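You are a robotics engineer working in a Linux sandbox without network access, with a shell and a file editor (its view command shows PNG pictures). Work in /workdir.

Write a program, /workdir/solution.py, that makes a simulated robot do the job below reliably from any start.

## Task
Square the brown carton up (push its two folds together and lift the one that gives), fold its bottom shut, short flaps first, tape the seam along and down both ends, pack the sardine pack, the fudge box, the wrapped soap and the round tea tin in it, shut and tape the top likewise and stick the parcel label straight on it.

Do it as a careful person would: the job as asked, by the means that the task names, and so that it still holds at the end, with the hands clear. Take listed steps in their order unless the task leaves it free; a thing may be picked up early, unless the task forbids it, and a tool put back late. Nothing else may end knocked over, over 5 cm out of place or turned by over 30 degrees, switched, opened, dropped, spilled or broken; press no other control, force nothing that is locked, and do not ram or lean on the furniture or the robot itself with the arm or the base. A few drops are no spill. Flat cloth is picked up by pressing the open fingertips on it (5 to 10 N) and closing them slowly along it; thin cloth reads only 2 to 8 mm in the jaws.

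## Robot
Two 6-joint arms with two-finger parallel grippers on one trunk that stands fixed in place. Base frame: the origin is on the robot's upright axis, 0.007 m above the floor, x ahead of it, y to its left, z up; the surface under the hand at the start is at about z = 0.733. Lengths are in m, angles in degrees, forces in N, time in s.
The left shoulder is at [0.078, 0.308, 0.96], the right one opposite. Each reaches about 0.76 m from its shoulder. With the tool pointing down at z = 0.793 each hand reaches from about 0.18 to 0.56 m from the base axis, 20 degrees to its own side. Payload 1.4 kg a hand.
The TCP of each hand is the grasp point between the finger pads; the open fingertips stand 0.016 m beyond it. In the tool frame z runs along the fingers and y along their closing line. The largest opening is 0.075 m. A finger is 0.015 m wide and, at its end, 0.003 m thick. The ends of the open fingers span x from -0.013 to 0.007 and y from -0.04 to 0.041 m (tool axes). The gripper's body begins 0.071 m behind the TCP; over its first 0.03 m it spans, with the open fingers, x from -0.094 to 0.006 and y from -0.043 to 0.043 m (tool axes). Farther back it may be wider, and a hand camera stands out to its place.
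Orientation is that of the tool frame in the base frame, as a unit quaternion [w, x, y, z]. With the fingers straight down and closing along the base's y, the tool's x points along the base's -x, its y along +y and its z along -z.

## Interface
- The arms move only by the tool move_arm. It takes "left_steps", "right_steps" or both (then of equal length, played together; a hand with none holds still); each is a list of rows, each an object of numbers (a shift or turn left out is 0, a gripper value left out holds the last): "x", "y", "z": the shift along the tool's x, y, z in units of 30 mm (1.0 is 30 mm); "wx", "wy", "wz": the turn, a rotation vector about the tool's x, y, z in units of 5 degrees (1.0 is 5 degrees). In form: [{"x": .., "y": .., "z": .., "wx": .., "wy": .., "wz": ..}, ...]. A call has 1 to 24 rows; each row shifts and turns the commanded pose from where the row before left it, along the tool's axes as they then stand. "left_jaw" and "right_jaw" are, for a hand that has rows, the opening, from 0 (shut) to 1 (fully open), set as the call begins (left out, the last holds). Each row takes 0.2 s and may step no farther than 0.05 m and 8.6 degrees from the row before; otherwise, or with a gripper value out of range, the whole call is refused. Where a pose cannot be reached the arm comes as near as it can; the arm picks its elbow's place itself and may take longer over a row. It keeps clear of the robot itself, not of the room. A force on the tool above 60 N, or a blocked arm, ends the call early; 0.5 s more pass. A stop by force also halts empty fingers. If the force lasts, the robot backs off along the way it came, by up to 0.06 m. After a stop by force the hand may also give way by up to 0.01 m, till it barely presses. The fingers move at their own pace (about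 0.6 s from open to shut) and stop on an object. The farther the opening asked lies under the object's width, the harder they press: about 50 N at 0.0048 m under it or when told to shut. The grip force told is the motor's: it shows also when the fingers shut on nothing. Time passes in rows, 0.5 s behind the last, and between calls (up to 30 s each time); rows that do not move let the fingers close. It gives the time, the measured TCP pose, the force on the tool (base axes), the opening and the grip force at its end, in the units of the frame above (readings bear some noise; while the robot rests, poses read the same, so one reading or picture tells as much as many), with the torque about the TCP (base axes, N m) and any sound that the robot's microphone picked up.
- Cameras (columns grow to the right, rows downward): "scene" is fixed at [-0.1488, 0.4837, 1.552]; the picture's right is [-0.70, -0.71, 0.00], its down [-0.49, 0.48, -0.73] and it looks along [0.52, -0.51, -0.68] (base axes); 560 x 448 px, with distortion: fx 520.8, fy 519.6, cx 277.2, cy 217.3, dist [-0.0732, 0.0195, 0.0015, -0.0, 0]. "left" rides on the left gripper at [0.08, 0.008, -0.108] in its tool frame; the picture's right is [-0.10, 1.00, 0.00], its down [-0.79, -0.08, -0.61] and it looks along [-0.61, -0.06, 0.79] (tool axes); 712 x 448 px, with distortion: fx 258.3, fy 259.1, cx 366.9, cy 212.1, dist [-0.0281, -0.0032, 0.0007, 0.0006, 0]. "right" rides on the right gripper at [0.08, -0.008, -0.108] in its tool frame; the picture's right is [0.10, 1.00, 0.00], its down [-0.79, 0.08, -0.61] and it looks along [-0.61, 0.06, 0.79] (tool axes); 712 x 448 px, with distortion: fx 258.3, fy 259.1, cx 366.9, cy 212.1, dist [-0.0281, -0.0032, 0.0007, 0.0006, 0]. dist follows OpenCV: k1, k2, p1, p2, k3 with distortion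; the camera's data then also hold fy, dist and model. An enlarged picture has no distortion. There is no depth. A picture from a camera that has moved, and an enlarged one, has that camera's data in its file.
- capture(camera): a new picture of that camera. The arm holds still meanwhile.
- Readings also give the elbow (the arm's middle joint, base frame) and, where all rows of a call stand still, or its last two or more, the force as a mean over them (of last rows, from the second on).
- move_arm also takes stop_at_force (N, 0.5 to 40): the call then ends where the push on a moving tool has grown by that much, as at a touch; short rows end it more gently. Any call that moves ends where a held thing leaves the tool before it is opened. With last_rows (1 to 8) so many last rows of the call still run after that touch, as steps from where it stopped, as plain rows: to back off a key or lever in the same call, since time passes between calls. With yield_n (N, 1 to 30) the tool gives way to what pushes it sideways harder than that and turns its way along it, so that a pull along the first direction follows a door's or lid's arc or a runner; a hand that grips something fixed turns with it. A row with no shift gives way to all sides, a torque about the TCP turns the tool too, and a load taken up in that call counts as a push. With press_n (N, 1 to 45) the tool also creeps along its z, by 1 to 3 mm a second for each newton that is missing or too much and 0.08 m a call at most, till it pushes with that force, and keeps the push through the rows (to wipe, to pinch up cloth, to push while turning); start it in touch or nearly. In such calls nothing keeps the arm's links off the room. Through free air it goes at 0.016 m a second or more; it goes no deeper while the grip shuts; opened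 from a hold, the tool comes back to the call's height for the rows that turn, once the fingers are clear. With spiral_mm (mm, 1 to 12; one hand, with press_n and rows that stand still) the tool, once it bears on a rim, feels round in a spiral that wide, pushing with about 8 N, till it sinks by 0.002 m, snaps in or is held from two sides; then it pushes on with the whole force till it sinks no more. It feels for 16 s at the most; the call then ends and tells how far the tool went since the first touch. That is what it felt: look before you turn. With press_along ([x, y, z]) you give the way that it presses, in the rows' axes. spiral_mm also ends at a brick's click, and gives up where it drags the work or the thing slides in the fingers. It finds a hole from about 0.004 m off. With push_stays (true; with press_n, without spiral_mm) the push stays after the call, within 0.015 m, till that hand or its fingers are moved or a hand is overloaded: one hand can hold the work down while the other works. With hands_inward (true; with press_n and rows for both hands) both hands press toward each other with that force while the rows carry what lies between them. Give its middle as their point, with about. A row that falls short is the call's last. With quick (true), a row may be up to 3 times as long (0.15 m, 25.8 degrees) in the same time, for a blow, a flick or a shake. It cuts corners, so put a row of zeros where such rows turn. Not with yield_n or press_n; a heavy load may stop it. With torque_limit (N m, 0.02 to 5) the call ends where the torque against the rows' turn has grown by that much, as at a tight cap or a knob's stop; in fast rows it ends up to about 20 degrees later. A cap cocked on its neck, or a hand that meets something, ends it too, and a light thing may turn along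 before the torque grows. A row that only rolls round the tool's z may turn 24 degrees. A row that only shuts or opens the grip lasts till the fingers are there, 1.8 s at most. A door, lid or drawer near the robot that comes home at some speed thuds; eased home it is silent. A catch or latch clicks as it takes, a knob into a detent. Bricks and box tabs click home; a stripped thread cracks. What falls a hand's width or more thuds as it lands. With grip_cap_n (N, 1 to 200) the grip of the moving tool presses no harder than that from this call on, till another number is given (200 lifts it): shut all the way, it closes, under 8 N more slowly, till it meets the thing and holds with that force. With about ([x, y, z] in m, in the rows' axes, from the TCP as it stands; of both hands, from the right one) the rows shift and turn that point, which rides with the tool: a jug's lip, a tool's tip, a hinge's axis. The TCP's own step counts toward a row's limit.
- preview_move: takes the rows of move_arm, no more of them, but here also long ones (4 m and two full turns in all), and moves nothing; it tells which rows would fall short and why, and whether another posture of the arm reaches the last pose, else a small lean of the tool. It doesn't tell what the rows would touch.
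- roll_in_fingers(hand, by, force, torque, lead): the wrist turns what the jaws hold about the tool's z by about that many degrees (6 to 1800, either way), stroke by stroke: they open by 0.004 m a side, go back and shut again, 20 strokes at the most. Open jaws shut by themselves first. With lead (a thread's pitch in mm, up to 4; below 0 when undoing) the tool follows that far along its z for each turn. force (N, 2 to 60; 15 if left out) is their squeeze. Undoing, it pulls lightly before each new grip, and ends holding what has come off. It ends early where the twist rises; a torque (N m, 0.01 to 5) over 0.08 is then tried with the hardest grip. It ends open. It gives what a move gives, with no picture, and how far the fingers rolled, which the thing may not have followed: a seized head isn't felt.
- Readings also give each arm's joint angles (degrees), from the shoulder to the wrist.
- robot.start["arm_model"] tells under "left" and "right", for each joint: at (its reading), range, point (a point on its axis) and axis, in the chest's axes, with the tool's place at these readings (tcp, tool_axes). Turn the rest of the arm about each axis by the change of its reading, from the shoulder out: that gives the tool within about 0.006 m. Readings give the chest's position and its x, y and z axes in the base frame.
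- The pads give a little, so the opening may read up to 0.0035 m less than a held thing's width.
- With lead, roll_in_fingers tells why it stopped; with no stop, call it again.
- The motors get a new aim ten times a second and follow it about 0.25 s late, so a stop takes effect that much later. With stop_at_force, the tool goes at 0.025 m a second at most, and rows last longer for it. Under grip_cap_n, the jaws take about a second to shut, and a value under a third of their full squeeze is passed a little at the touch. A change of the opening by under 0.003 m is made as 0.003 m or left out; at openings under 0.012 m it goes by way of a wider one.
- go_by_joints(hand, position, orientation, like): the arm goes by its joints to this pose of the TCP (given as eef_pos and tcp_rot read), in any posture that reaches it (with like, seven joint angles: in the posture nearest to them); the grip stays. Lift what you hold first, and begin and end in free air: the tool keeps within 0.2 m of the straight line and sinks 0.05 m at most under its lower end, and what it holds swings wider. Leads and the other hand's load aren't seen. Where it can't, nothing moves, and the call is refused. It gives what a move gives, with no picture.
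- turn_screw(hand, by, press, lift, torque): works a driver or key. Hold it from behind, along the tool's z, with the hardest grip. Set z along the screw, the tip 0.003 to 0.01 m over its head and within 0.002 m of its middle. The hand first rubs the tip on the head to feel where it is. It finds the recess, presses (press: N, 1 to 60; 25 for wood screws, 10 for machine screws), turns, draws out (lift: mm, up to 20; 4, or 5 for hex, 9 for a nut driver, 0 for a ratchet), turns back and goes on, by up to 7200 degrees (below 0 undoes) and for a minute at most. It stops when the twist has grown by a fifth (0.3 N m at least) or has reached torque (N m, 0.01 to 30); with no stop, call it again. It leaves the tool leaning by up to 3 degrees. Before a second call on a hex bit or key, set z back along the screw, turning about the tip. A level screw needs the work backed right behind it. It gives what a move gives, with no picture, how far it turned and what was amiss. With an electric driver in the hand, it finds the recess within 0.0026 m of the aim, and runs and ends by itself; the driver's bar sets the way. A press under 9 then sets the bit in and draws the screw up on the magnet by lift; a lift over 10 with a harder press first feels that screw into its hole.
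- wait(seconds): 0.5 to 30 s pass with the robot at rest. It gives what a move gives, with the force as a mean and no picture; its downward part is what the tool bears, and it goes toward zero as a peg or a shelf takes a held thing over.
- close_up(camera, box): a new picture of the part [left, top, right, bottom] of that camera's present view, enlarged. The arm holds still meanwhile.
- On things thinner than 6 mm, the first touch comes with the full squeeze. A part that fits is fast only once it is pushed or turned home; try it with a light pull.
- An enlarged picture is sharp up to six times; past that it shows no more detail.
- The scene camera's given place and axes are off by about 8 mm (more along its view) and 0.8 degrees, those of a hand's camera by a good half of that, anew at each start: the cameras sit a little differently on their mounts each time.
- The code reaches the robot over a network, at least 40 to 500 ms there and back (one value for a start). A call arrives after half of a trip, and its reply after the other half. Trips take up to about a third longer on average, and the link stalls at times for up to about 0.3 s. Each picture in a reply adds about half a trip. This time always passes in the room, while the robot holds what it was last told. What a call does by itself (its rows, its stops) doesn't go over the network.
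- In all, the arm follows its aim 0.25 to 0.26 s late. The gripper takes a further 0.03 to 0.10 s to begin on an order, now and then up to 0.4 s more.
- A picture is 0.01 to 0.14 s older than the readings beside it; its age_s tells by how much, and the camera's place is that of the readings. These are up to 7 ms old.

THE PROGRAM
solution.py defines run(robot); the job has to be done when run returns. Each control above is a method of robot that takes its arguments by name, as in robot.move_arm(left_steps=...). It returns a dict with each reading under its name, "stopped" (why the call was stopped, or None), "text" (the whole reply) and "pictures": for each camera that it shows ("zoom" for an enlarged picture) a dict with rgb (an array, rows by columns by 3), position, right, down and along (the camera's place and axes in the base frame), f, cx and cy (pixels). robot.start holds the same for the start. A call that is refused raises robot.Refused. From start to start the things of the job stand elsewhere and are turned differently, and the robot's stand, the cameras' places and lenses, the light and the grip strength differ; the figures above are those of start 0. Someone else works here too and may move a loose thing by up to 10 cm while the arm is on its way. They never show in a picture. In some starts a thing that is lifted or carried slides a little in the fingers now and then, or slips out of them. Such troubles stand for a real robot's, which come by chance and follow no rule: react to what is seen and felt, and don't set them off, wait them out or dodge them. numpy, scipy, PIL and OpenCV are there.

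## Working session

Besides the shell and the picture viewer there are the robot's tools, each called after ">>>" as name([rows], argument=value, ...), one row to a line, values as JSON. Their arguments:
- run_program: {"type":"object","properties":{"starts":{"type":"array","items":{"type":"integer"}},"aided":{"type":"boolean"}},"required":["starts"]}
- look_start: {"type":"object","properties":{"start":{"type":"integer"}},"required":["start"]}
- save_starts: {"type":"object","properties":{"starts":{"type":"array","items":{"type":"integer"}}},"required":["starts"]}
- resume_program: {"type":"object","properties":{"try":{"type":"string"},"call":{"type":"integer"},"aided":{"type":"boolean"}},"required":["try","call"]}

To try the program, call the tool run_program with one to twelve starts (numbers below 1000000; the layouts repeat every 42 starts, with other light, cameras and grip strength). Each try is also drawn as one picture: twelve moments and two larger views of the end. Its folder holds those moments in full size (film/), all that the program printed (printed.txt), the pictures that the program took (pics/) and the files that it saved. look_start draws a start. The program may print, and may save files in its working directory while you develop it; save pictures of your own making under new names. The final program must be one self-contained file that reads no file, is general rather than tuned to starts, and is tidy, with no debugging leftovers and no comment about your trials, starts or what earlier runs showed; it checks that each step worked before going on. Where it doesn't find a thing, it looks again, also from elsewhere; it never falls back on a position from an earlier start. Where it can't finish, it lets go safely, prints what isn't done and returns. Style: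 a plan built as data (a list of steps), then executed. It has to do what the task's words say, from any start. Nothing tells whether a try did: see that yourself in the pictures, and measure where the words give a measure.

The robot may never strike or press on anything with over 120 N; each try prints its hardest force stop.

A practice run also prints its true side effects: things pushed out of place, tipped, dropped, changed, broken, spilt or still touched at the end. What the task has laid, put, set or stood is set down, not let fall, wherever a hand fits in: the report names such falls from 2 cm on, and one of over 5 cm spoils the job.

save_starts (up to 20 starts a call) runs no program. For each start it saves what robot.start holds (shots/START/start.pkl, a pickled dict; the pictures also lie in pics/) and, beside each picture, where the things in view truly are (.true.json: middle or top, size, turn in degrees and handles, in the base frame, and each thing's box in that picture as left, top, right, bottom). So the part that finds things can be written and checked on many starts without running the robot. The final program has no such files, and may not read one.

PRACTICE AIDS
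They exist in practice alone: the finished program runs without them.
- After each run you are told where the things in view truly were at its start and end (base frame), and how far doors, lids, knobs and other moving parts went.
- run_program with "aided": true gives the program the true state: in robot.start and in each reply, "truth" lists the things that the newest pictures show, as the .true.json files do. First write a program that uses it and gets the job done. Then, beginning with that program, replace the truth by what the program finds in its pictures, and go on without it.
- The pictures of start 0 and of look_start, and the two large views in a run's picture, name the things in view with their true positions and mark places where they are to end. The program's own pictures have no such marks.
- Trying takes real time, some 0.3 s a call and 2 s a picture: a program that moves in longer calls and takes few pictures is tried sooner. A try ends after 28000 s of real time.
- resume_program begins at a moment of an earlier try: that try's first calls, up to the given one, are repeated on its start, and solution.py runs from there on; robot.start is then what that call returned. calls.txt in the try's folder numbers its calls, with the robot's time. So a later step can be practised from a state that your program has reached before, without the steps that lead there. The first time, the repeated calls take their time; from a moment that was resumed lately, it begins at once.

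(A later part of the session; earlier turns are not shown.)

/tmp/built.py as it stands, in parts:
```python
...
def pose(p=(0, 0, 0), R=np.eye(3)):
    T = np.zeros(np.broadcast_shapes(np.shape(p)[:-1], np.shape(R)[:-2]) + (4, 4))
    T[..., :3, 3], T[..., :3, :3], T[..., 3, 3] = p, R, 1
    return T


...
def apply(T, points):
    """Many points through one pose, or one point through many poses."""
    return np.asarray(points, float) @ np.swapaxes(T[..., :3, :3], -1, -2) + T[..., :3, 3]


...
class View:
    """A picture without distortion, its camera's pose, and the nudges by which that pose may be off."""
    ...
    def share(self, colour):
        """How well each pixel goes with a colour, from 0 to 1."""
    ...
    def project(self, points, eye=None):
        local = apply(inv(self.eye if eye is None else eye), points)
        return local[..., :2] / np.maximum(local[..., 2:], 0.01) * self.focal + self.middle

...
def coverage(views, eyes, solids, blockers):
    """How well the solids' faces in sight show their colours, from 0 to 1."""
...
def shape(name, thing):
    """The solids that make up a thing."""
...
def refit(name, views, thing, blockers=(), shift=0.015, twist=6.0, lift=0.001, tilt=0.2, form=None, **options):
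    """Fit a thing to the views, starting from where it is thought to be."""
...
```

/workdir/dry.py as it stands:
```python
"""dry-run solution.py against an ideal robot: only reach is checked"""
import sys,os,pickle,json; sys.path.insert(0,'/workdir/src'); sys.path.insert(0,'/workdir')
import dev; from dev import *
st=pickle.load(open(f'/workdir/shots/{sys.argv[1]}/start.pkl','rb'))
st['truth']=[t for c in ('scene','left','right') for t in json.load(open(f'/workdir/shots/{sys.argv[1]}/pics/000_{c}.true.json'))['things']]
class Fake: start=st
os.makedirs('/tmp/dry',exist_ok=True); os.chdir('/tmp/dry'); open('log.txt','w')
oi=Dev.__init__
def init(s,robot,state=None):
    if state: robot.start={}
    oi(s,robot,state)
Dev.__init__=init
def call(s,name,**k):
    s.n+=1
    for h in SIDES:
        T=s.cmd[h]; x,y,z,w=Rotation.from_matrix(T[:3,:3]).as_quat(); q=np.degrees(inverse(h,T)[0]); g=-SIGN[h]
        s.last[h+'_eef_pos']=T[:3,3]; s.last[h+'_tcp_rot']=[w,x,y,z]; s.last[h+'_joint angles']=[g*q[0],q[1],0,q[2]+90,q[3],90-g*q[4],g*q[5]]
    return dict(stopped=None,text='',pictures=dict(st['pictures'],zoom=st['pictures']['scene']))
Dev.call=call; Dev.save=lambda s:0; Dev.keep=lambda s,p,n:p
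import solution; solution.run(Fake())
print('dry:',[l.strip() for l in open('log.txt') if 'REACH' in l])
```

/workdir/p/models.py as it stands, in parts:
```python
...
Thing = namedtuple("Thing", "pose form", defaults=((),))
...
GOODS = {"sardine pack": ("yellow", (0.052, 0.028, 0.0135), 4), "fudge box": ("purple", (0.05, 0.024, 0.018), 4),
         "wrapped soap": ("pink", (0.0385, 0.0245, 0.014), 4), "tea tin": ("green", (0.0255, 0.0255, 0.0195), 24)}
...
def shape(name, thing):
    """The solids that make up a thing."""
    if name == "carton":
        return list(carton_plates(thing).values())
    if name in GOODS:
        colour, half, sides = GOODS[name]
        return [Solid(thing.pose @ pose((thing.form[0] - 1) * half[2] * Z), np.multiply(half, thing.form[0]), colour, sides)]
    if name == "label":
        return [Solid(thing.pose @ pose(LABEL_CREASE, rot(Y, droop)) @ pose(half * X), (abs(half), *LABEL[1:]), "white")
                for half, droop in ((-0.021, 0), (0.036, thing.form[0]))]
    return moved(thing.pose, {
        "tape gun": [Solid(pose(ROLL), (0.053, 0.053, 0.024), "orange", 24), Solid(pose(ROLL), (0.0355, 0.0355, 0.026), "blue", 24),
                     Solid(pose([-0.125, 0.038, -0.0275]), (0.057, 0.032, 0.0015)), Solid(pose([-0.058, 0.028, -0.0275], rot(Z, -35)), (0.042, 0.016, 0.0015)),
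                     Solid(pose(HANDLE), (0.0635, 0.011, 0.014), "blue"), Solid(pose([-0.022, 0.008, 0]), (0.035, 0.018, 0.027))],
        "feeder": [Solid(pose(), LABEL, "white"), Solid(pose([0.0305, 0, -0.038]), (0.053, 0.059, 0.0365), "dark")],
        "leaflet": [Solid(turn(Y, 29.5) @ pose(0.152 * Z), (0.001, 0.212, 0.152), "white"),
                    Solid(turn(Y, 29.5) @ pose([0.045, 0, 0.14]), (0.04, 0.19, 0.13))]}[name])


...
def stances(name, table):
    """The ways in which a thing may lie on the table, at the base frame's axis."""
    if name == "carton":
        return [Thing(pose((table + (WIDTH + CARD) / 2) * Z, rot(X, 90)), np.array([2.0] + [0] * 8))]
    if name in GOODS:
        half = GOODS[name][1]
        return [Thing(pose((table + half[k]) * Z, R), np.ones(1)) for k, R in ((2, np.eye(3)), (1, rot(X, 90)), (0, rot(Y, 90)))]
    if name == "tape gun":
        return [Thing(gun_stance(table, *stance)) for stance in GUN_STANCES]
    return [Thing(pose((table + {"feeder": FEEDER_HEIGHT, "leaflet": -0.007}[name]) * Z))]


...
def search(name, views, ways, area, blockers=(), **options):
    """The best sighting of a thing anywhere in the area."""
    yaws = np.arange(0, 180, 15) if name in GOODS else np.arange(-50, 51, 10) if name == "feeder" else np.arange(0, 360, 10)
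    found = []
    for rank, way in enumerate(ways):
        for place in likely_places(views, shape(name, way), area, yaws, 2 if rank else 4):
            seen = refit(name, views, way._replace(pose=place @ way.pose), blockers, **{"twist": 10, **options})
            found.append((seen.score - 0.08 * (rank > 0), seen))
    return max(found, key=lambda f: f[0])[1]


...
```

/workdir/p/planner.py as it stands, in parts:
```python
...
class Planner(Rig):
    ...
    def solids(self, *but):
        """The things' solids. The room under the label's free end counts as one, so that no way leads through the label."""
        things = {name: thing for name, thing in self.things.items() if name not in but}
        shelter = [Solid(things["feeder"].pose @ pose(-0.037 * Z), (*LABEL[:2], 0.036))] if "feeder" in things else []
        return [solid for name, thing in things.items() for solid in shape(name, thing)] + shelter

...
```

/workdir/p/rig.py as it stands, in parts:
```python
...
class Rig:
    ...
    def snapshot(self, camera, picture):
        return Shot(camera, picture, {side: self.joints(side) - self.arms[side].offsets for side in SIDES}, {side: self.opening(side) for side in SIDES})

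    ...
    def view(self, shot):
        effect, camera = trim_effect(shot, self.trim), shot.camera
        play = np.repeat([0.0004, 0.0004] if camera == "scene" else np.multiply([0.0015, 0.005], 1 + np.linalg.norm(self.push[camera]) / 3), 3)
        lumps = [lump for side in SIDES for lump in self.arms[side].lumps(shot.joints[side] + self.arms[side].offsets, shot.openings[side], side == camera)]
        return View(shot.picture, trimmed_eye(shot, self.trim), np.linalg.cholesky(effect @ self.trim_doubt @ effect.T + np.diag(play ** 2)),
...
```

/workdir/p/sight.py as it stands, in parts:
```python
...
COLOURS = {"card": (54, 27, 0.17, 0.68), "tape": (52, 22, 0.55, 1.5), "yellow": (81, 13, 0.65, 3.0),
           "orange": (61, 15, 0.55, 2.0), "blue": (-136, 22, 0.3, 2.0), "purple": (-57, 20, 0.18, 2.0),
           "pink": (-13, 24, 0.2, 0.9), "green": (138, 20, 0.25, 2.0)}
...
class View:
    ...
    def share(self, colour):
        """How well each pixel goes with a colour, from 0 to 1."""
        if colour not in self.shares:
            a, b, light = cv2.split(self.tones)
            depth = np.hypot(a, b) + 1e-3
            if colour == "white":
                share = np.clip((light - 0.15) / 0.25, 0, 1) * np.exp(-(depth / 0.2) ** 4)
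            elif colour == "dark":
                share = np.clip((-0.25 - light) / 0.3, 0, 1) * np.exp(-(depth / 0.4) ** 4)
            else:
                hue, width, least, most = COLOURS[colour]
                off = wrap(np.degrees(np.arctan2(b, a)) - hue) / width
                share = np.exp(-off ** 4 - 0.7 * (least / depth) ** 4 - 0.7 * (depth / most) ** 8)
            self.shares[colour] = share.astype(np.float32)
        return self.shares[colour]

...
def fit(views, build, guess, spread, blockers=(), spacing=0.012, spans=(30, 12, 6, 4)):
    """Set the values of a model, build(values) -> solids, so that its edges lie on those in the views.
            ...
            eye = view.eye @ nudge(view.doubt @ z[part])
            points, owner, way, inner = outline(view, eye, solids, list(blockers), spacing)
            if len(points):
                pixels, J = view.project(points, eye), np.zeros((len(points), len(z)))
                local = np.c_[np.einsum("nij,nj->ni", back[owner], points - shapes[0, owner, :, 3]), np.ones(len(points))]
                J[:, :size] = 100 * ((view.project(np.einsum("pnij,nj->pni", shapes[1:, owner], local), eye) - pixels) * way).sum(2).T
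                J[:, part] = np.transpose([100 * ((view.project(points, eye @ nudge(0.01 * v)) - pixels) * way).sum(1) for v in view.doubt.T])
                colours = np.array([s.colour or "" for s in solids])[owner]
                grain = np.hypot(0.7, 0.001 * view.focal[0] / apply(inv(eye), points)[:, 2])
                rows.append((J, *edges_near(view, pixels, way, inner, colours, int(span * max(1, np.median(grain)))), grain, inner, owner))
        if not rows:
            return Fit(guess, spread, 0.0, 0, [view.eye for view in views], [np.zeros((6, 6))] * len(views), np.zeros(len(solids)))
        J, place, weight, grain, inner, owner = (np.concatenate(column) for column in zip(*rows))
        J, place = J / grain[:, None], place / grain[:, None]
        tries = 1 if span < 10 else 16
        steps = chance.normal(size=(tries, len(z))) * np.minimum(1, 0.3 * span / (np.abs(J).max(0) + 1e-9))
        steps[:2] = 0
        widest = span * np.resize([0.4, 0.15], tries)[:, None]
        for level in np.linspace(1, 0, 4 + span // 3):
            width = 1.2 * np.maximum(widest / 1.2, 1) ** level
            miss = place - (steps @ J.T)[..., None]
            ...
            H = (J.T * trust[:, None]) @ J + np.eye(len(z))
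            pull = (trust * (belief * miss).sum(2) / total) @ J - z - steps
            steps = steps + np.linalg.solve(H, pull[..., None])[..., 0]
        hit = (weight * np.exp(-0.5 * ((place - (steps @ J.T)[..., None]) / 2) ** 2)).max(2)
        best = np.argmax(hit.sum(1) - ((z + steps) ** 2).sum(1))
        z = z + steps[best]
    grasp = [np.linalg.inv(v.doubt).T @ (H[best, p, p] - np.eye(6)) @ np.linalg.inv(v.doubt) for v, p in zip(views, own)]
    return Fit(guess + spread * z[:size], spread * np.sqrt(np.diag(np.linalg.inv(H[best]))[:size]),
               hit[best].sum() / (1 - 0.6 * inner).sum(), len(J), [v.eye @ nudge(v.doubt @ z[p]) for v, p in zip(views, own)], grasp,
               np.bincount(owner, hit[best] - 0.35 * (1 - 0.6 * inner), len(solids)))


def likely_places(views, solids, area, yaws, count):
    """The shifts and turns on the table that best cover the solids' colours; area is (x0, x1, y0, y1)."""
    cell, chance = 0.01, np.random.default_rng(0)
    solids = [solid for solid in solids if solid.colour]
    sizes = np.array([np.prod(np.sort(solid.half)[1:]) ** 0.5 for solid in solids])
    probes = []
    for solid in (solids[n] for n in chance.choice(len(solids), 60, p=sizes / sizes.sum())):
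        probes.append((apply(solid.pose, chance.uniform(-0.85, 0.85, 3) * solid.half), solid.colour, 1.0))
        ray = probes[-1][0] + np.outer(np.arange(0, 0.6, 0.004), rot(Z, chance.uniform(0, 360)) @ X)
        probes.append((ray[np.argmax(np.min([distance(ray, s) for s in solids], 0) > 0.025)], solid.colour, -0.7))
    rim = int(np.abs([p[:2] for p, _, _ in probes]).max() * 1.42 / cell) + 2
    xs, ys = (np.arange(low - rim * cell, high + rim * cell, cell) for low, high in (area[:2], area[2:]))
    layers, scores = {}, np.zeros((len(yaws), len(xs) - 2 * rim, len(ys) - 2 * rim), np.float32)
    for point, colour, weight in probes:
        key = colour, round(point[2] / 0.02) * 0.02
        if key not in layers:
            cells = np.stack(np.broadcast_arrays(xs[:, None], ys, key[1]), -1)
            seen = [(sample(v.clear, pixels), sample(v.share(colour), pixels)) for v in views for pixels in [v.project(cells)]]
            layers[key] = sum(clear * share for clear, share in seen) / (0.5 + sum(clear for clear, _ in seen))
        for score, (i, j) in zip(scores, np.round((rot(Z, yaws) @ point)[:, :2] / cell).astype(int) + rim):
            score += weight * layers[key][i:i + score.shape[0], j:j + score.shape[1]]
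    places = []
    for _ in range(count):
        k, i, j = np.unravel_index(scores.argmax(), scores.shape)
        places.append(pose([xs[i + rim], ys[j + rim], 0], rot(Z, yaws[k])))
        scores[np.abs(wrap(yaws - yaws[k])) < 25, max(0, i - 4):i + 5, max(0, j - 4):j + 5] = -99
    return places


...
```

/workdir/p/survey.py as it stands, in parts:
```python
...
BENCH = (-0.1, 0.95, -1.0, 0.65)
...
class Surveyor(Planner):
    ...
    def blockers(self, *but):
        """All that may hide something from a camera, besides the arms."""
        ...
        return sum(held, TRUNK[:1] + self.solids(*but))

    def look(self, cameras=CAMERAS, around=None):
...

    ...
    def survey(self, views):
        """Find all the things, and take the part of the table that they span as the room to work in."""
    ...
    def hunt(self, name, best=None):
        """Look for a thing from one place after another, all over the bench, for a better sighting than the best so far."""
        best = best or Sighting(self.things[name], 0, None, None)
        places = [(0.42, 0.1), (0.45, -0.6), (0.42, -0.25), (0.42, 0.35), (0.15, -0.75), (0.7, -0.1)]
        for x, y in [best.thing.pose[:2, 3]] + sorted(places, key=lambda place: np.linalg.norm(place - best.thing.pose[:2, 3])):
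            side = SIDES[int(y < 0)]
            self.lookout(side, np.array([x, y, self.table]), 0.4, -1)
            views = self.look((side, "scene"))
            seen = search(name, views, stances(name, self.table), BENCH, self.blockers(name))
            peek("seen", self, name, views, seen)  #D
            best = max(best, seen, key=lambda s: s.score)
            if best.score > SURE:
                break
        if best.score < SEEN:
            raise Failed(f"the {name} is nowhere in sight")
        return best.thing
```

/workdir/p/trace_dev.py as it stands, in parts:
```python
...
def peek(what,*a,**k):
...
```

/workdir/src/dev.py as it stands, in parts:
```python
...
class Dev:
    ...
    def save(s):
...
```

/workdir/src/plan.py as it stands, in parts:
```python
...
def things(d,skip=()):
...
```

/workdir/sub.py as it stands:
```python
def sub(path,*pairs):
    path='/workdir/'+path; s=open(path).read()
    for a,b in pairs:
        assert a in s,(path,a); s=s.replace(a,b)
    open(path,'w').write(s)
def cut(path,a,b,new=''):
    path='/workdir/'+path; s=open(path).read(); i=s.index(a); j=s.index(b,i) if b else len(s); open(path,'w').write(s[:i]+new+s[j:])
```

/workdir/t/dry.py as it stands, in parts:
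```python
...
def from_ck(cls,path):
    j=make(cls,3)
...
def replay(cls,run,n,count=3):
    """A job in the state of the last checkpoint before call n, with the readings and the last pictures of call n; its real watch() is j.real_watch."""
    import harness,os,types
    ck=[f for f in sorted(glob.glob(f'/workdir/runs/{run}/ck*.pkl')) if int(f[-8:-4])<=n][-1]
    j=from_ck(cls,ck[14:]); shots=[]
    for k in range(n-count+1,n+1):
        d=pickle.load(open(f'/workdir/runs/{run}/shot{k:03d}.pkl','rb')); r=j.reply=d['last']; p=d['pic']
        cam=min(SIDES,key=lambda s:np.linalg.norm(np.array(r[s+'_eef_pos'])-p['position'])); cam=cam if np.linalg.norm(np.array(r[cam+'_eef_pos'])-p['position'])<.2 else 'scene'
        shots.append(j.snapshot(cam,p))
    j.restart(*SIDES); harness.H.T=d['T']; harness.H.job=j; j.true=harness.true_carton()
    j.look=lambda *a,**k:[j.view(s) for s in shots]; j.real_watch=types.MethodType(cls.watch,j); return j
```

```bash
cd /workdir/t; cat > q1.py <<'EOF'
from dry import *
from job import *
from PIL import Image
tiles=[]
for n in (819,823,826):
    j=replay(Job,'130_start59',n,1)
    v=j.look()[0]
    true=Thing(pose([.372,-.045,j.table+.0195]),np.array([1.0]))
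    px=v.project(true.pose[:3,3]).astype(int)
    s=refit('tea tin',[v],true,j.blockers('tea tin'))
    print(n,px,s.score,s.fit.match,s.fit.count,coverage([v],s.fit.eyes,shape('tea tin',s.thing),j.blockers('tea tin')),mm(s.thing.pose[:3,3]),v.grey,View(dict(rgb=v.rgb,f=1,cx=0,cy=0),pose(),None).grey)
    t=v.project(true.pose[:3,3]+.0195*Z).astype(int); a,b,l=v.tones[t[1]-2:t[1]+3,t[0]-2:t[0]+3].mean((0,1)); print('  lid',np.degrees(np.arctan2(b,a)),np.hypot(a,b),l)
    P=np.pad(v.rgb,((60,60),(60,60),(0,0)))[px[1]:px[1]+120,px[0]:px[0]+120]; S=np.pad(v.share('green'),60)[px[1]:px[1]+120,px[0]:px[0]+120]
    tiles.append(np.vstack([np.clip(P*1.8,0,255).astype(np.uint8),np.repeat((S*255).astype(np.uint8)[...,None],3,2)]))
Image.fromarray(cv2.resize(np.hstack(tiles),None,fx=3,fy=3,interpolation=cv2.INTER_NEAREST)).save('../v/a.png')
EOF
OPENBLAS_NUM_THREADS=1 python3 q1.py; cd ..; for d in runs/12[7-9]_* runs/130_*; do echo -n "$(basename $d | sed 's/_start/ /'): "; grep "seen tea tin" $d/log.txt | head -8 | awk '{printf "%s ", $5}'; echo; done
```

```text
819 [409 202] 0.02233632933741097 0.2228791813684088 42 0.070152044 [370. -49. 768.] [0.1296 0.0922] [0.1306 0.0865]
  lid 55.589558 0.21852727 -0.2930463
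823 [353  89] 0.05874537541935949 0.3220562571543987 47 0.12768503 [373. -45. 768.] [0.018  0.1548] [0.0146 0.1509]
  lid 68.29942 0.16661142 -0.32060668
826 [281  34] 0.09399755971930626 0.3719868805619654 44 0.17688335 [372. -52. 768.] [0.1296 0.0922] [0.1281 0.0899]
  lid 56.07442 0.2968146 -0.5710652
127 24: 0.69/0.70 0.64/0.71 0.63/0.71 
127 31: 0.66/0.73 0.61/0.61 0.63/0.76 0.67/0.67 0.65/0.68 0.66/0.71 0.47/0.57 
127 32: 0.67/0.76 0.70/0.77 0.70/0.76 0.73/0.74 0.69/0.69 
127 33: 0.63/0.70 0.64/0.70 0.51/0.64 0.61/0.72 0.58/0.58 
127 34: 0.64/0.73 0.71/0.77 0.62/0.72 0.68/0.76 0.56/0.70 0.53/0.58 
127 35: 0.57/0.69 0.60/0.71 0.61/0.75 0.53/0.74 0.56/0.57 
127 36: 0.59/0.67 
127 37: 0.54/0.67 0.71/0.71 0.50/0.57 0.48/0.57 0.53/0.57 
127 38: 0.67/0.71 0.71/0.73 0.71/0.71 0.69/0.69 0.68/0.68 0.62/0.73 0.75/0.75 
127 39: 0.64/0.72 0.55/0.74 0.57/0.69 0.59/0.72 0.60/0.69 0.64/0.67 0.56/0.72 0.76/0.76 
127 40: 0.54/0.63 0.73/0.73 0.62/0.67 0.75/0.78 0.78/0.78 0.67/0.67 
127 41: 0.53/0.70 0.72/0.73 0.67/0.70 0.55/0.69 0.72/0.72 
128 109: 0.56/0.67 0.59/0.72 0.65/0.71 
128 43: 0.64/0.66 0.71/0.71 0.75/0.75 0.61/0.72 0.66/0.66 
128 45: 0.69/0.69 0.64/0.66 0.66/0.68 0.71/0.75 0.43/0.57 
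128 62: 0.68/0.73 0.65/0.71 0.78/0.78 
128 63: 0.66/0.70 0.66/0.66 0.54/0.79 0.55/0.92 0.79/0.79 
128 64: 0.71/0.74 0.60/0.77 0.57/0.58 
128 65: 0.63/0.69 0.57/0.68 0.60/0.69 0.49/0.66 0.71/0.72 0.64/0.72 0.76/0.76 
128 66: 0.65/0.69 0.69/0.71 0.36/0.38 
128 68: 0.67/0.72 
128 69: 0.53/0.69 0.63/0.79 0.55/0.72 0.64/0.64 
128 77: 0.59/0.69 0.58/0.73 0.67/0.75 0.67/0.78 0.69/0.69 
128 78: 0.69/0.70 0.69/0.69 0.00/0.05 0.73/0.73 0.66/0.75 0.74/0.77 0.00/0.04 0.73/0.73 
129 108: 0.63/0.66 0.57/0.70 0.54/0.71 
129 110: 0.44/0.60 0.69/0.69 0.70/0.70 0.63/0.71 0.59/0.73 0.68/0.68 
129 151: 0.60/0.67 0.72/0.72 0.73/0.75 
129 42: 0.69/0.74 0.75/0.75 0.70/0.70 0.80/0.80 0.79/0.79 
129 44: 0.57/0.65 0.61/0.73 0.43/0.68 0.25/0.82 
129 46: 0.65/0.69 0.68/0.72 0.80/0.80 
129 47: 0.53/0.69 0.56/0.71 
129 48: 0.17/0.21 0.08/0.10 0.12/0.13 0.15/0.16 0.37/0.53 0.09/0.11 0.67/0.72 0.53/0.65 
129 49: 0.59/0.65 0.65/0.72 0.65/0.73 0.60/0.70 0.69/0.69 
129 50: 0.55/0.65 0.54/0.73 0.38/0.64 0.52/0.65 0.52/0.66 0.86/0.86 0.65/0.65 
129 55: 0.77/0.77 0.72/0.78 0.72/0.81 0.65/0.75 0.81/0.81 
129 61: 0.69/0.71 0.58/0.66 0.67/0.71 0.61/0.64 0.59/0.73 0.57/0.57 
130 151: 0.60/0.69 0.62/0.73 0.62/0.73 0.68/0.70 0.63/0.64 
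130 51: 0.53/0.65 0.48/0.60 0.53/0.65 0.76/0.76 0.61/0.61 
130 52: 0.50/0.62 0.52/0.68 0.50/0.66 0.52/0.64 0.64/0.64 
130 53: 0.65/0.70 0.31/0.63 0.34/0.39 
130 54: 0.67/0.71 0.73/0.73 0.28/0.43 
130 56: 0.50/0.64 
130 58: 0.56/0.66 0.60/0.68 0.56/0.69 0.55/0.68 0.68/0.68 
130 59: 0.53/0.70 0.69/0.69 0.49/0.70 0.43/0.60 0.00/0.02 0.22/0.25 0.13/0.20 0.21/0.24 
130 70: 0.67/0.72 0.89/0.89 0.75/0.75 
130 72: 0.61/0.66 0.52/0.71 0.59/0.71 
130 85: 0.71/0.72 0.68/0.71 0.63/0.70 0.62/0.75 0.62/0.63 
130 87: 0.57/0.68 0.68/0.69 0.03/0.18 
```

View /workdir/v/a.png

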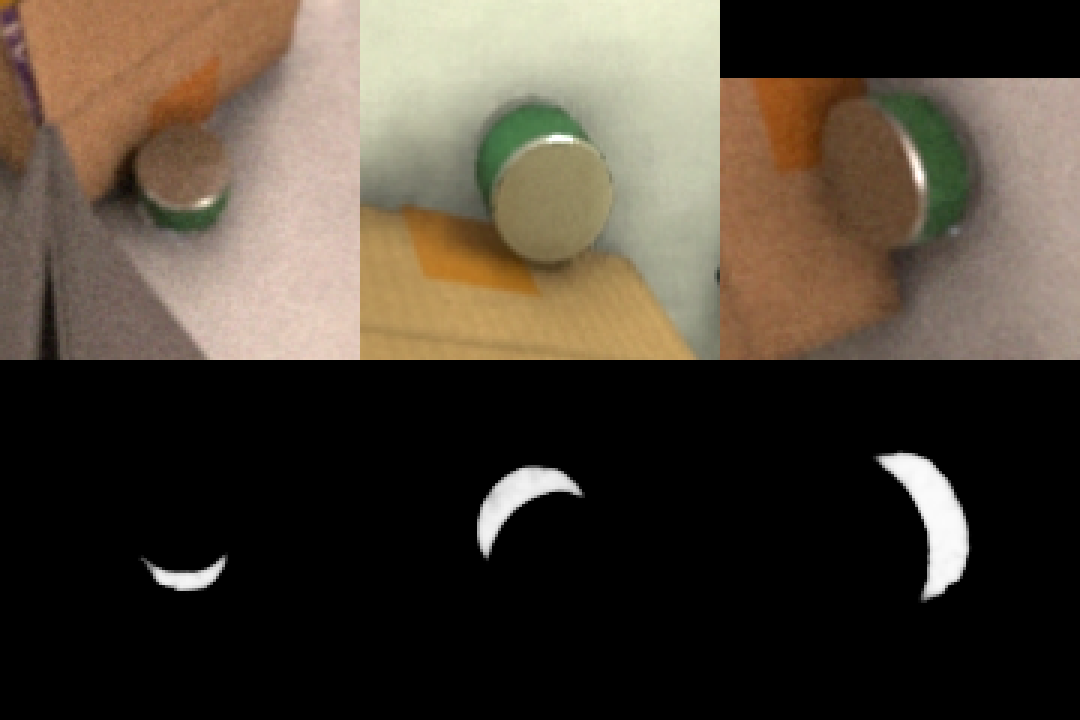

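```bash
cd /workdir; cat > e1.py <<'EOF'
from sub import *
sub('p/models.py',
("""        return [Solid(thing.pose @ pose((thing.form[0] - 1) * half[2] * Z), np.multiply(half, thing.form[0]), colour, sides)]
""", """        body = Solid(thing.pose @ pose((thing.form[0] - 1) * half[2] * Z), np.multiply(half, thing.form[0]), colour, sides)
        base = Solid(body.pose @ pose(-body.half[2] * Z), np.r_[body.half[:2], 0.0005], "bare", sides)
        return [body, base] if sides > 4 and thing.pose[2, 2] < 0.5 else [body]
"""),
("""        half = GOODS[name][1]
        return [Thing(pose((table + half[k]) * Z, R), np.ones(1)) for k, R in ((2, np.eye(3)), (1, rot(X, 90)), (0, rot(Y, 90)))]
""", """        _, half, sides = GOODS[name]
        turns = rot(X, np.array([0, 90, 180, 270])) if sides > 4 else (np.eye(3), rot(X, 90), rot(Y, 90))
        return [Thing(pose((table + np.abs(R[2]) @ half) * Z, R), np.ones(1)) for R in turns]
"""))
sub('p/sight.py',
("""            else:
                hue, width, least, most = COLOURS[colour]
""", """            elif colour == "bare":
                share = (1 - self.share("green")) * np.exp(-(depth / 0.4) ** 4)
            else:
                hue, width, least, most = COLOURS[colour]
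"""))
EOF
PYTHONPATH=. python3 e1.py; cd t; cat > q1.py <<'EOF'
from dry import *
from job import *
for n,c in ((816,3),(824,2),(827,2),(830,2),(833,2),(836,2),(839,2),(842,2)):
    j=replay(Job,'130_start59',n,c)
    V=j.look(); B=j.blockers('tea tin')
    true=Thing(pose([.372,-.045,j.table+.0195],rot(X,180)),np.array([1.0]))
    s=refit('tea tin',V,true,B)
    print(n,'at truth',round(s.score,2),round(s.fit.match,2),s.fit.count,mm(s.thing.pose[:3,3]),s.thing.form.round(2))
    for k,w in enumerate(stances('tea tin',j.table)):
        s=search('tea tin',V,[w],BENCH,B); print('    ',k,round(s.score,2),round(s.fit.match,2),s.fit.count,mm(s.thing.pose[:2,3]),[mm(p[:2,3]) for p in likely_places(V,shape('tea tin',w),BENCH,np.arange(0,180,15),4)])
EOF
OPENBLAS_NUM_THREADS=1 python3 q1.py | sed 's/array//g'
```

```text
816 at truth 0.34 0.34 66 [373. -45. 768.] [0.97]
     0 0.15 0.24 19 [ 932. -901.] [([ 940., -890.]), ([ 940., -890.]), ([ 940., -880.]), ([ 940., -880.])]
     1 0.13 0.15 61 [ 944. -873.] [([ 810., -830.]), ([930., 200.]), ([920., 210.]), ([ 940., -880.])]
     2 0.03 0.04 96 [ 320. -598.] [([ 320., -610.]), ([ 560., -710.]), ([930., 180.]), ([ 310., -600.])]
     3 0.02 0.03 93 [ 272. -578.] [([ 390., -570.]), ([-100.,  480.]), ([ 270., -580.]), ([890., 180.])]
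824 at truth 0.38 0.38 73 [372. -45. 768.] [0.95]
     0 0.22 0.25 48 [ 301. -956.] [([ 500., -940.]), ([ 500., -940.]), ([ 500., -940.]), ([ 310., -950.])]
     1 0.21 0.24 50 [ 295. -970.] [([ 280., -960.]), ([ 290., -980.]), ([ 280., -980.]), ([ 480., -880.])]
     2 0.1 0.1 41 [ 456. -717.] [([ 270., -940.]), ([ 460., -720.]), ([ 140., -190.]), ([ 480., -720.])]
     3 0.03 0.08 51 [ 151. -195.] [([ 450., -700.]), ([ 460., -710.]), ([ 140., -220.]), ([ 140., -200.])]
827 at truth 0.32 0.38 73 [370. -49. 768.] [0.95]
     0 0.13 0.2 34 [351. -32.] [([360., -30.]), ([350., -30.]), ([350., -30.]), ([360., -30.])]
     1 0.02 0.15 31 [ 444. -715.] [([ 460., -700.]), ([ 450., -720.]), ([ 460., -700.]), ([ 460., -710.])]
     2 0.1 0.1 65 [ 371. -664.] [([ 460., -720.]), ([ 450., -710.]), ([ 460., -710.]), ([ 370., -650.])]
     3 0.05 0.26 46 [ 374. -668.] [([ 370., -660.]), ([ 450., -720.]), ([ 440., -700.]), ([ 440., -730.])]
830 at truth 0.11 0.28 14 [373. -48. 768.] [1.]
     0 0.21 0.24 48 [ 296. -976.] [([ 390., -960.]), ([ 390., -960.]), ([ 300., -970.]), ([ 390., -970.])]
     1 0.11 0.13 50 [ 285. -922.] [([ 370., -890.]), ([ 460., -700.]), ([ 380., -880.]), ([ 280., -920.])]
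     2 0.09 0.1 39 [ 455. -717.] [([ 460., -720.]), ([ 370., -770.]), ([290., 210.]), ([200., 260.])]
     3 0.0 0.03 33 [ 449. -717.] [([ 450., -720.]), ([ 440., -700.]), ([ 450., -720.]), ([ -70., -100.])]
833 at truth 0.0 0.0 0 [372. -45. 768.] [1.]
     0 0.17 0.2 31 [ 450. -937.] [([  450., -1000.]), ([ 450., -930.]), ([ 440., -940.]), ([  450., -1000.])]
     1 0.09 0.1 65 [ 445. -883.] [([ 440., -850.]), ([ 440., -890.]), ([ 440., -890.]), ([ 440., -900.])]
     2 0.07 0.15 32 [514. 355.] [([510., 360.]), ([510., 360.]), ([ 140., -190.]), ([ 310., -650.])]
     3 0.06 0.2 44 [ 291. -727.] [([ 290., -710.]), ([ 270., -730.]), ([ 650., -800.]), ([490., 330.])]
836 at truth 0.0 0.0 0 [372. -45. 768.] [1.]
     0 0.0 0.03 92 [780. 112.] [([780., 110.]), ([790., 110.]), ([780., 110.]), ([800., 120.])]
     1 0.03 0.2 39 [ 438. -716.] [([ 460., -700.]), ([ 450., -720.]), ([ 460., -700.]), ([ 460., -710.])]
     2 0.1 0.11 41 [ 457. -716.] [([ 460., -720.]), ([ 450., -710.]), ([ 460., -710.]), ([ 370., -650.])]
     3 0.05 0.26 46 [ 375. -668.] [([ 370., -660.]), ([ 450., -720.]), ([ 440., -700.]), ([ 440., -730.])]
839 at truth 0.0 0.0 0 [372. -45. 768.] [1.]
     0 0.2 0.21 30 [ 598. -985.] [([ 600., -970.]), ([ 390., -990.]), ([ 940., -950.]), ([ 940., -940.])]
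     1 0.06 0.08 44 [ 587. -948.] [([ 410., -940.]), ([ 590., -940.]), ([ 730., -270.]), ([140., 600.])]
     2 0.29 0.29 36 [246. 620.] [([250., 630.]), ([250., 630.]), ([240., 630.]), ([240., 630.])]
     3 0.04 0.06 54 [ 288. -721.] [([ 280., -720.]), ([ 550., -700.]), ([ 280., -710.]), ([ 130., -120.])]
842 at truth 0.0 0.0 0 [372. -45. 768.] [1.]
     0 0.18 0.22 48 [  295. -1010.] [([  320., -1000.]), ([ 310., -990.]), ([  310., -1000.]), ([ 310., -990.])]
     1 0.09 0.12 73 [ 290. -974.] [([ 310., -960.]), ([ 310., -970.]), ([140., 480.]), ([ 320., -970.])]
     2 0.27 0.4 20 [132. 549.] [([140., 550.]), ([130., 470.]), ([140., 460.]), ([ 140., -310.])]
     3 0.05 0.26 46 [ 375. -668.] [([ 140., -300.]), ([ 370., -660.]), ([120., 530.]), ([130., 470.])]
```

```bash
cd /workdir; cat > e1.py <<'EOF'
from sub import *
sub('p/models.py',
("""        for place in likely_places(views, shape(name, way), area, yaws, 2 if rank else 4):
""", """        solids = [solid for solid in shape(name, way) if solid.colour not in (None, "bare")]
        is_round = len(solids) == 1 and solids[0].sides > 4 and abs(way.pose[2, 2]) > 0.9
        for place in likely_places(views, solids, area, yaws[:1] if is_round else yaws, 4 if is_round or not rank else 2):
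"""))
sub('p/sight.py',
("""    solids = [solid for solid in solids if solid.colour]
    sizes""", """    sizes"""),
("""int(span * max(1, np.median(grain)))), grain, inner, owner))""", """int(span * max(1, np.median(grain)))), grain, faint, owner))"""),
("""                grain = np.hypot(0.7, 0.001 * view.focal[0] / apply(inv(eye), points)[:, 2])
""", """                grain, faint = np.hypot(0.7, 0.001 * view.focal[0] / apply(inv(eye), points)[:, 2]), inner | (colours == "bare")
"""),
("J, place, weight, grain, inner, owner = (", "J, place, weight, grain, faint, owner = ("),
("hit[best].sum() / (1 - 0.6 * inner).sum()", "hit[best].sum() / (1 - 0.6 * faint).sum()"),
("hit[best] - 0.35 * (1 - 0.6 * inner)", "hit[best] - 0.35 * (1 - 0.6 * faint)"))
sub('p/survey.py',
("""            seen = search(name, views, stances(name, self.table), BENCH, self.blockers(name))
            peek("seen", self, name, views, seen)  #D
            best = max(best, seen, key=lambda s: s.score)
""", """            for area in BENCH, np.repeat([x, y], 2) + [-0.25, 0.25, -0.25, 0.25]:
                seen = search(name, views, stances(name, self.table), area, self.blockers(name))
                peek("seen", self, name, views, seen)  #D
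                best = max(best, seen, key=lambda s: s.score)
"""))
EOF
PYTHONPATH=. python3 e1.py; grep -n "likely_places" p/*.py; cd t; cat > q1.py <<'EOF'
from dry import *
from job import *
for n,c in ((816,3),(824,2),(827,2),(830,2),(833,2),(836,2),(839,2),(842,2)):
    j=replay(Job,'130_start59',n,c)
    V=j.look(); B=j.blockers('tea tin')
    true=Thing(pose([.372,-.045,j.table+.0195],rot(X,180)),np.array([1.0]))
    s=refit('tea tin',V,true,B)
    print(n,'at truth',round(s.score,2),round(s.fit.match,2),s.fit.count,mm(s.thing.pose[:3,3]),s.thing.form.round(2))
    for A in BENCH,(.24,.74,-.47,.03):
        print('    ',[(round(s.score,2),*mm(s.thing.pose[:2,3]).astype(int).tolist()) for w in stances('tea tin',j.table) for s in [search('tea tin',V,[w],A,B)]])
EOF
OPENBLAS_NUM_THREADS=1 python3 q1.py | sed 's/array//g; s/np.float64//g'; ls; ls ../shots | wc -l
```

```text
p/handler.py:141:                for place in likely_places(views, shape("carton", way), np.repeat(middle[:2], 2) + [-0.2, 0.2, -0.2, 0.2], yaws, 3):
p/models.py:120:        for place in likely_places(views, solids, area, yaws[:1] if is_round else yaws, 4 if is_round or not rank else 2):
p/sight.py:213:def likely_places(views, solids, area, yaws, count):
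816 at truth 0.43 0.43 66 [373. -45. 768.] [0.97]
     [((0.15), 932, -901), ((0.16), 944, -873), ((0.16), 932, -936), ((0.18), 955, -888)]
     [((0.03), 372, -48), ((0.07), 389, -31), ((0.43), 372, -44), ((0.07), 388, -3)]
824 at truth 0.47 0.47 73 [372. -45. 768.] [0.95]
     [((0.22), 300, -962), ((0.1), 494, -933), ((0.2), 304, -990), ((0.14), 502, -940)]
     [((0.06), 373, -45), ((0.14), 352, -51), ((0.15), 358, -43), ((0.04), 368, -44)]
827 at truth 0.39 0.46 73 [370. -49. 768.] [0.95]
     [((0.09), 372, -51), ((0.12), 355, -38), ((0.4), 366, -44), ((0.12), 356, -39)]
     [((0.09), 372, -51), ((0.12), 364, -32), ((0.4), 366, -44), ((0.12), 356, -39)]
830 at truth 0.15 0.39 14 [373. -48. 768.] [1.]
     [((0.21), 297, -976), ((0.1), 300, -971), ((0.19), 296, -976), ((0.14), 403, -960)]
     [((0.0), 419, -52), ((0.04), 392, -81), ((0.06), 392, -70), ((0.03), 402, -74)]
833 at truth 0.0 0.0 0 [372. -45. 768.] [1.]
     [((0.17), 450, -937), ((0.13), 447, -944), ((0.17), 372, -945), ((0.14), 448, -932)]
     [((0.0), 505, -199), ((0.0), 495, -243), ((0.01), 499, -289), ((0.03), 255, -121)]
836 at truth 0.0 0.0 0 [372. -45. 768.] [1.]
     [((0.0), 685, 146), ((0.04), 669, 103), ((0.04), 641, 236), ((0.01), 785, 116)]
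     [((0.0), 471, -170), ((0.0), 450, -176), ((0.03), 647, 3), ((0.0), 485, -145)]
839 at truth 0.0 0.0 0 [372. -45. 768.] [1.]
     [((0.18), 943, -959), ((0.12), 602, -982), ((0.13), 946, -957), ((0.19), 938, -947)]
     [((0.0), 470, -170), ((0.0), 477, -187), ((0.04), 246, -487), ((0.0), 479, -154)]
842 at truth 0.0 0.0 0 [372. -45. 768.] [1.]
     [((0.18), 295, -1013), ((0.12), 294, -1008), ((0.13), 295, -1013), ((0.18), 294, -1011)]
     [((0.0), 479, -184), ((0.0), 457, -172), ((0.08), 247, -470), ((0.04), 258, -121)]
D.sh
D5.sh
a.txt
addlay.py
b.txt
body.py
cal.pkl
cal1.py
cal2.py
cal3.pkl
cal3.py
cal4.py
cal5.py
cal6.py
cal7.py
col.py
common.py
crop.py
d1.py
d2.py
d3.py
d4.py
d5.py
dims.py
dry.py
fg.py
fg2.py
fr.pkl
fr.py
ga.py
gb.py
gc2.py
gcost.py
h2.py
late.py
lay.pkl
lb.py
lf.py
map.py
map2.py
map3.py
map4.py
map5.py
mklay.py
mosaic.py
nd.py
nd_all.txt
om.py
q1.py
q2.py
rips.py
s0.py
smoke.py
tv.py
x.py
x36.py
20
```

```bash
cd /workdir; cat > e1.py <<'EOF'
from sub import *
sub('p/models.py',('''**{"twist": 10, **options})''','''**{"twist": 10, "shift": 0.015 + 0.01 * is_round, **options})'''))
EOF
PYTHONPATH=. python3 e1.py; cd t; cat > q2.py <<'EOF'
from dry import *
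from job import *
import os,re
for n,c in ((816,3),(824,2),(827,2)):
    j=replay(Job,'130_start59',n,c); V=j.look(); B=j.blockers('tea tin')
    print('    ',[(round(s.score,2),*mm(s.thing.pose[:2,3]).astype(int).tolist()) for w in stances('tea tin',j.table) for s in [search('tea tin',V,[w],(.24,.74,-.47,.03),B)]])
for d in sorted(glob.glob('/workdir/runs/130_*'))+['/workdir/runs/129_start48']:
    run=os.path.basename(d); fs=sorted(glob.glob(d+'/shot0[01]?.pkl'))[:3]
    if len(fs)<3: continue
    j=from_ck(Job,run+'/'+os.path.basename(sorted(glob.glob(d+'/ck*.pkl'))[0])); shots=[]
    for f,cam in zip(fs,CAMERAS):
        dd=pickle.load(open(f,'rb')); j.reply=dd['last']; shots.append(j.snapshot(cam,dd['pic']))
    V=[j.view(s) for s in shots]; B=j.blockers('tea tin'); at=j.things['tea tin'].pose[:2,3]
    print(run,[(round(s.score,2),int(1000*np.linalg.norm(s.thing.pose[:2,3]-at))) for w in stances('tea tin',j.table) for s in [search('tea tin',V,[w],BENCH,B)]])
EOF
OPENBLAS_NUM_THREADS=1 python3 q2.py | sed 's/array//g; s/np.float64//g'
```

```text
     [((0.02), 371, -49), ((0.07), 389, -31), ((0.43), 373, -45), ((0.07), 388, -3)]
     [((0.06), 373, -45), ((0.14), 352, -51), ((0.47), 371, -45), ((0.04), 368, -44)]
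     [((0.09), 372, -52), ((0.12), 364, -32), ((0.38), 369, -48), ((0.12), 356, -39)]
130_start151 [((0.55), 2), ((0.35), 1), ((0.19), 2), ((0.37), 5)]
130_start51 [((0.62), 0), ((0.55), 11), ((0.35), 2), ((0.52), 8)]
130_start52 [((0.51), 1), ((0.44), 1), ((0.23), 1), ((0.44), 1)]
130_start53 [((0.52), 1), ((0.37), 6), ((0.2), 2), ((0.41), 3)]
130_start54 [((0.68), 0), ((0.45), 6), ((0.34), 0), ((0.5), 2)]
130_start56 [((0.41), 0), ((0.32), 2), ((0.28), 0), ((0.3), 1)]
130_start58 [((0.59), 2), ((0.54), 3), ((0.27), 2), ((0.45), 2)]
130_start59 [((0.49), 0), ((0.52), 9), ((0.19), 4), ((0.45), 10)]
130_start70 [((0.69), 0), ((0.46), 2), ((0.19), 2), ((0.48), 5)]
130_start72 [((0.57), 2), ((0.47), 1), ((0.19), 2), ((0.44), 1)]
130_start85 [((0.68), 1), ((0.55), 1), ((0.27), 994), ((0.54), 1)]
130_start87 [((0.59), 0), ((0.43), 4), ((0.25), 3), ((0.49), 7)]
```

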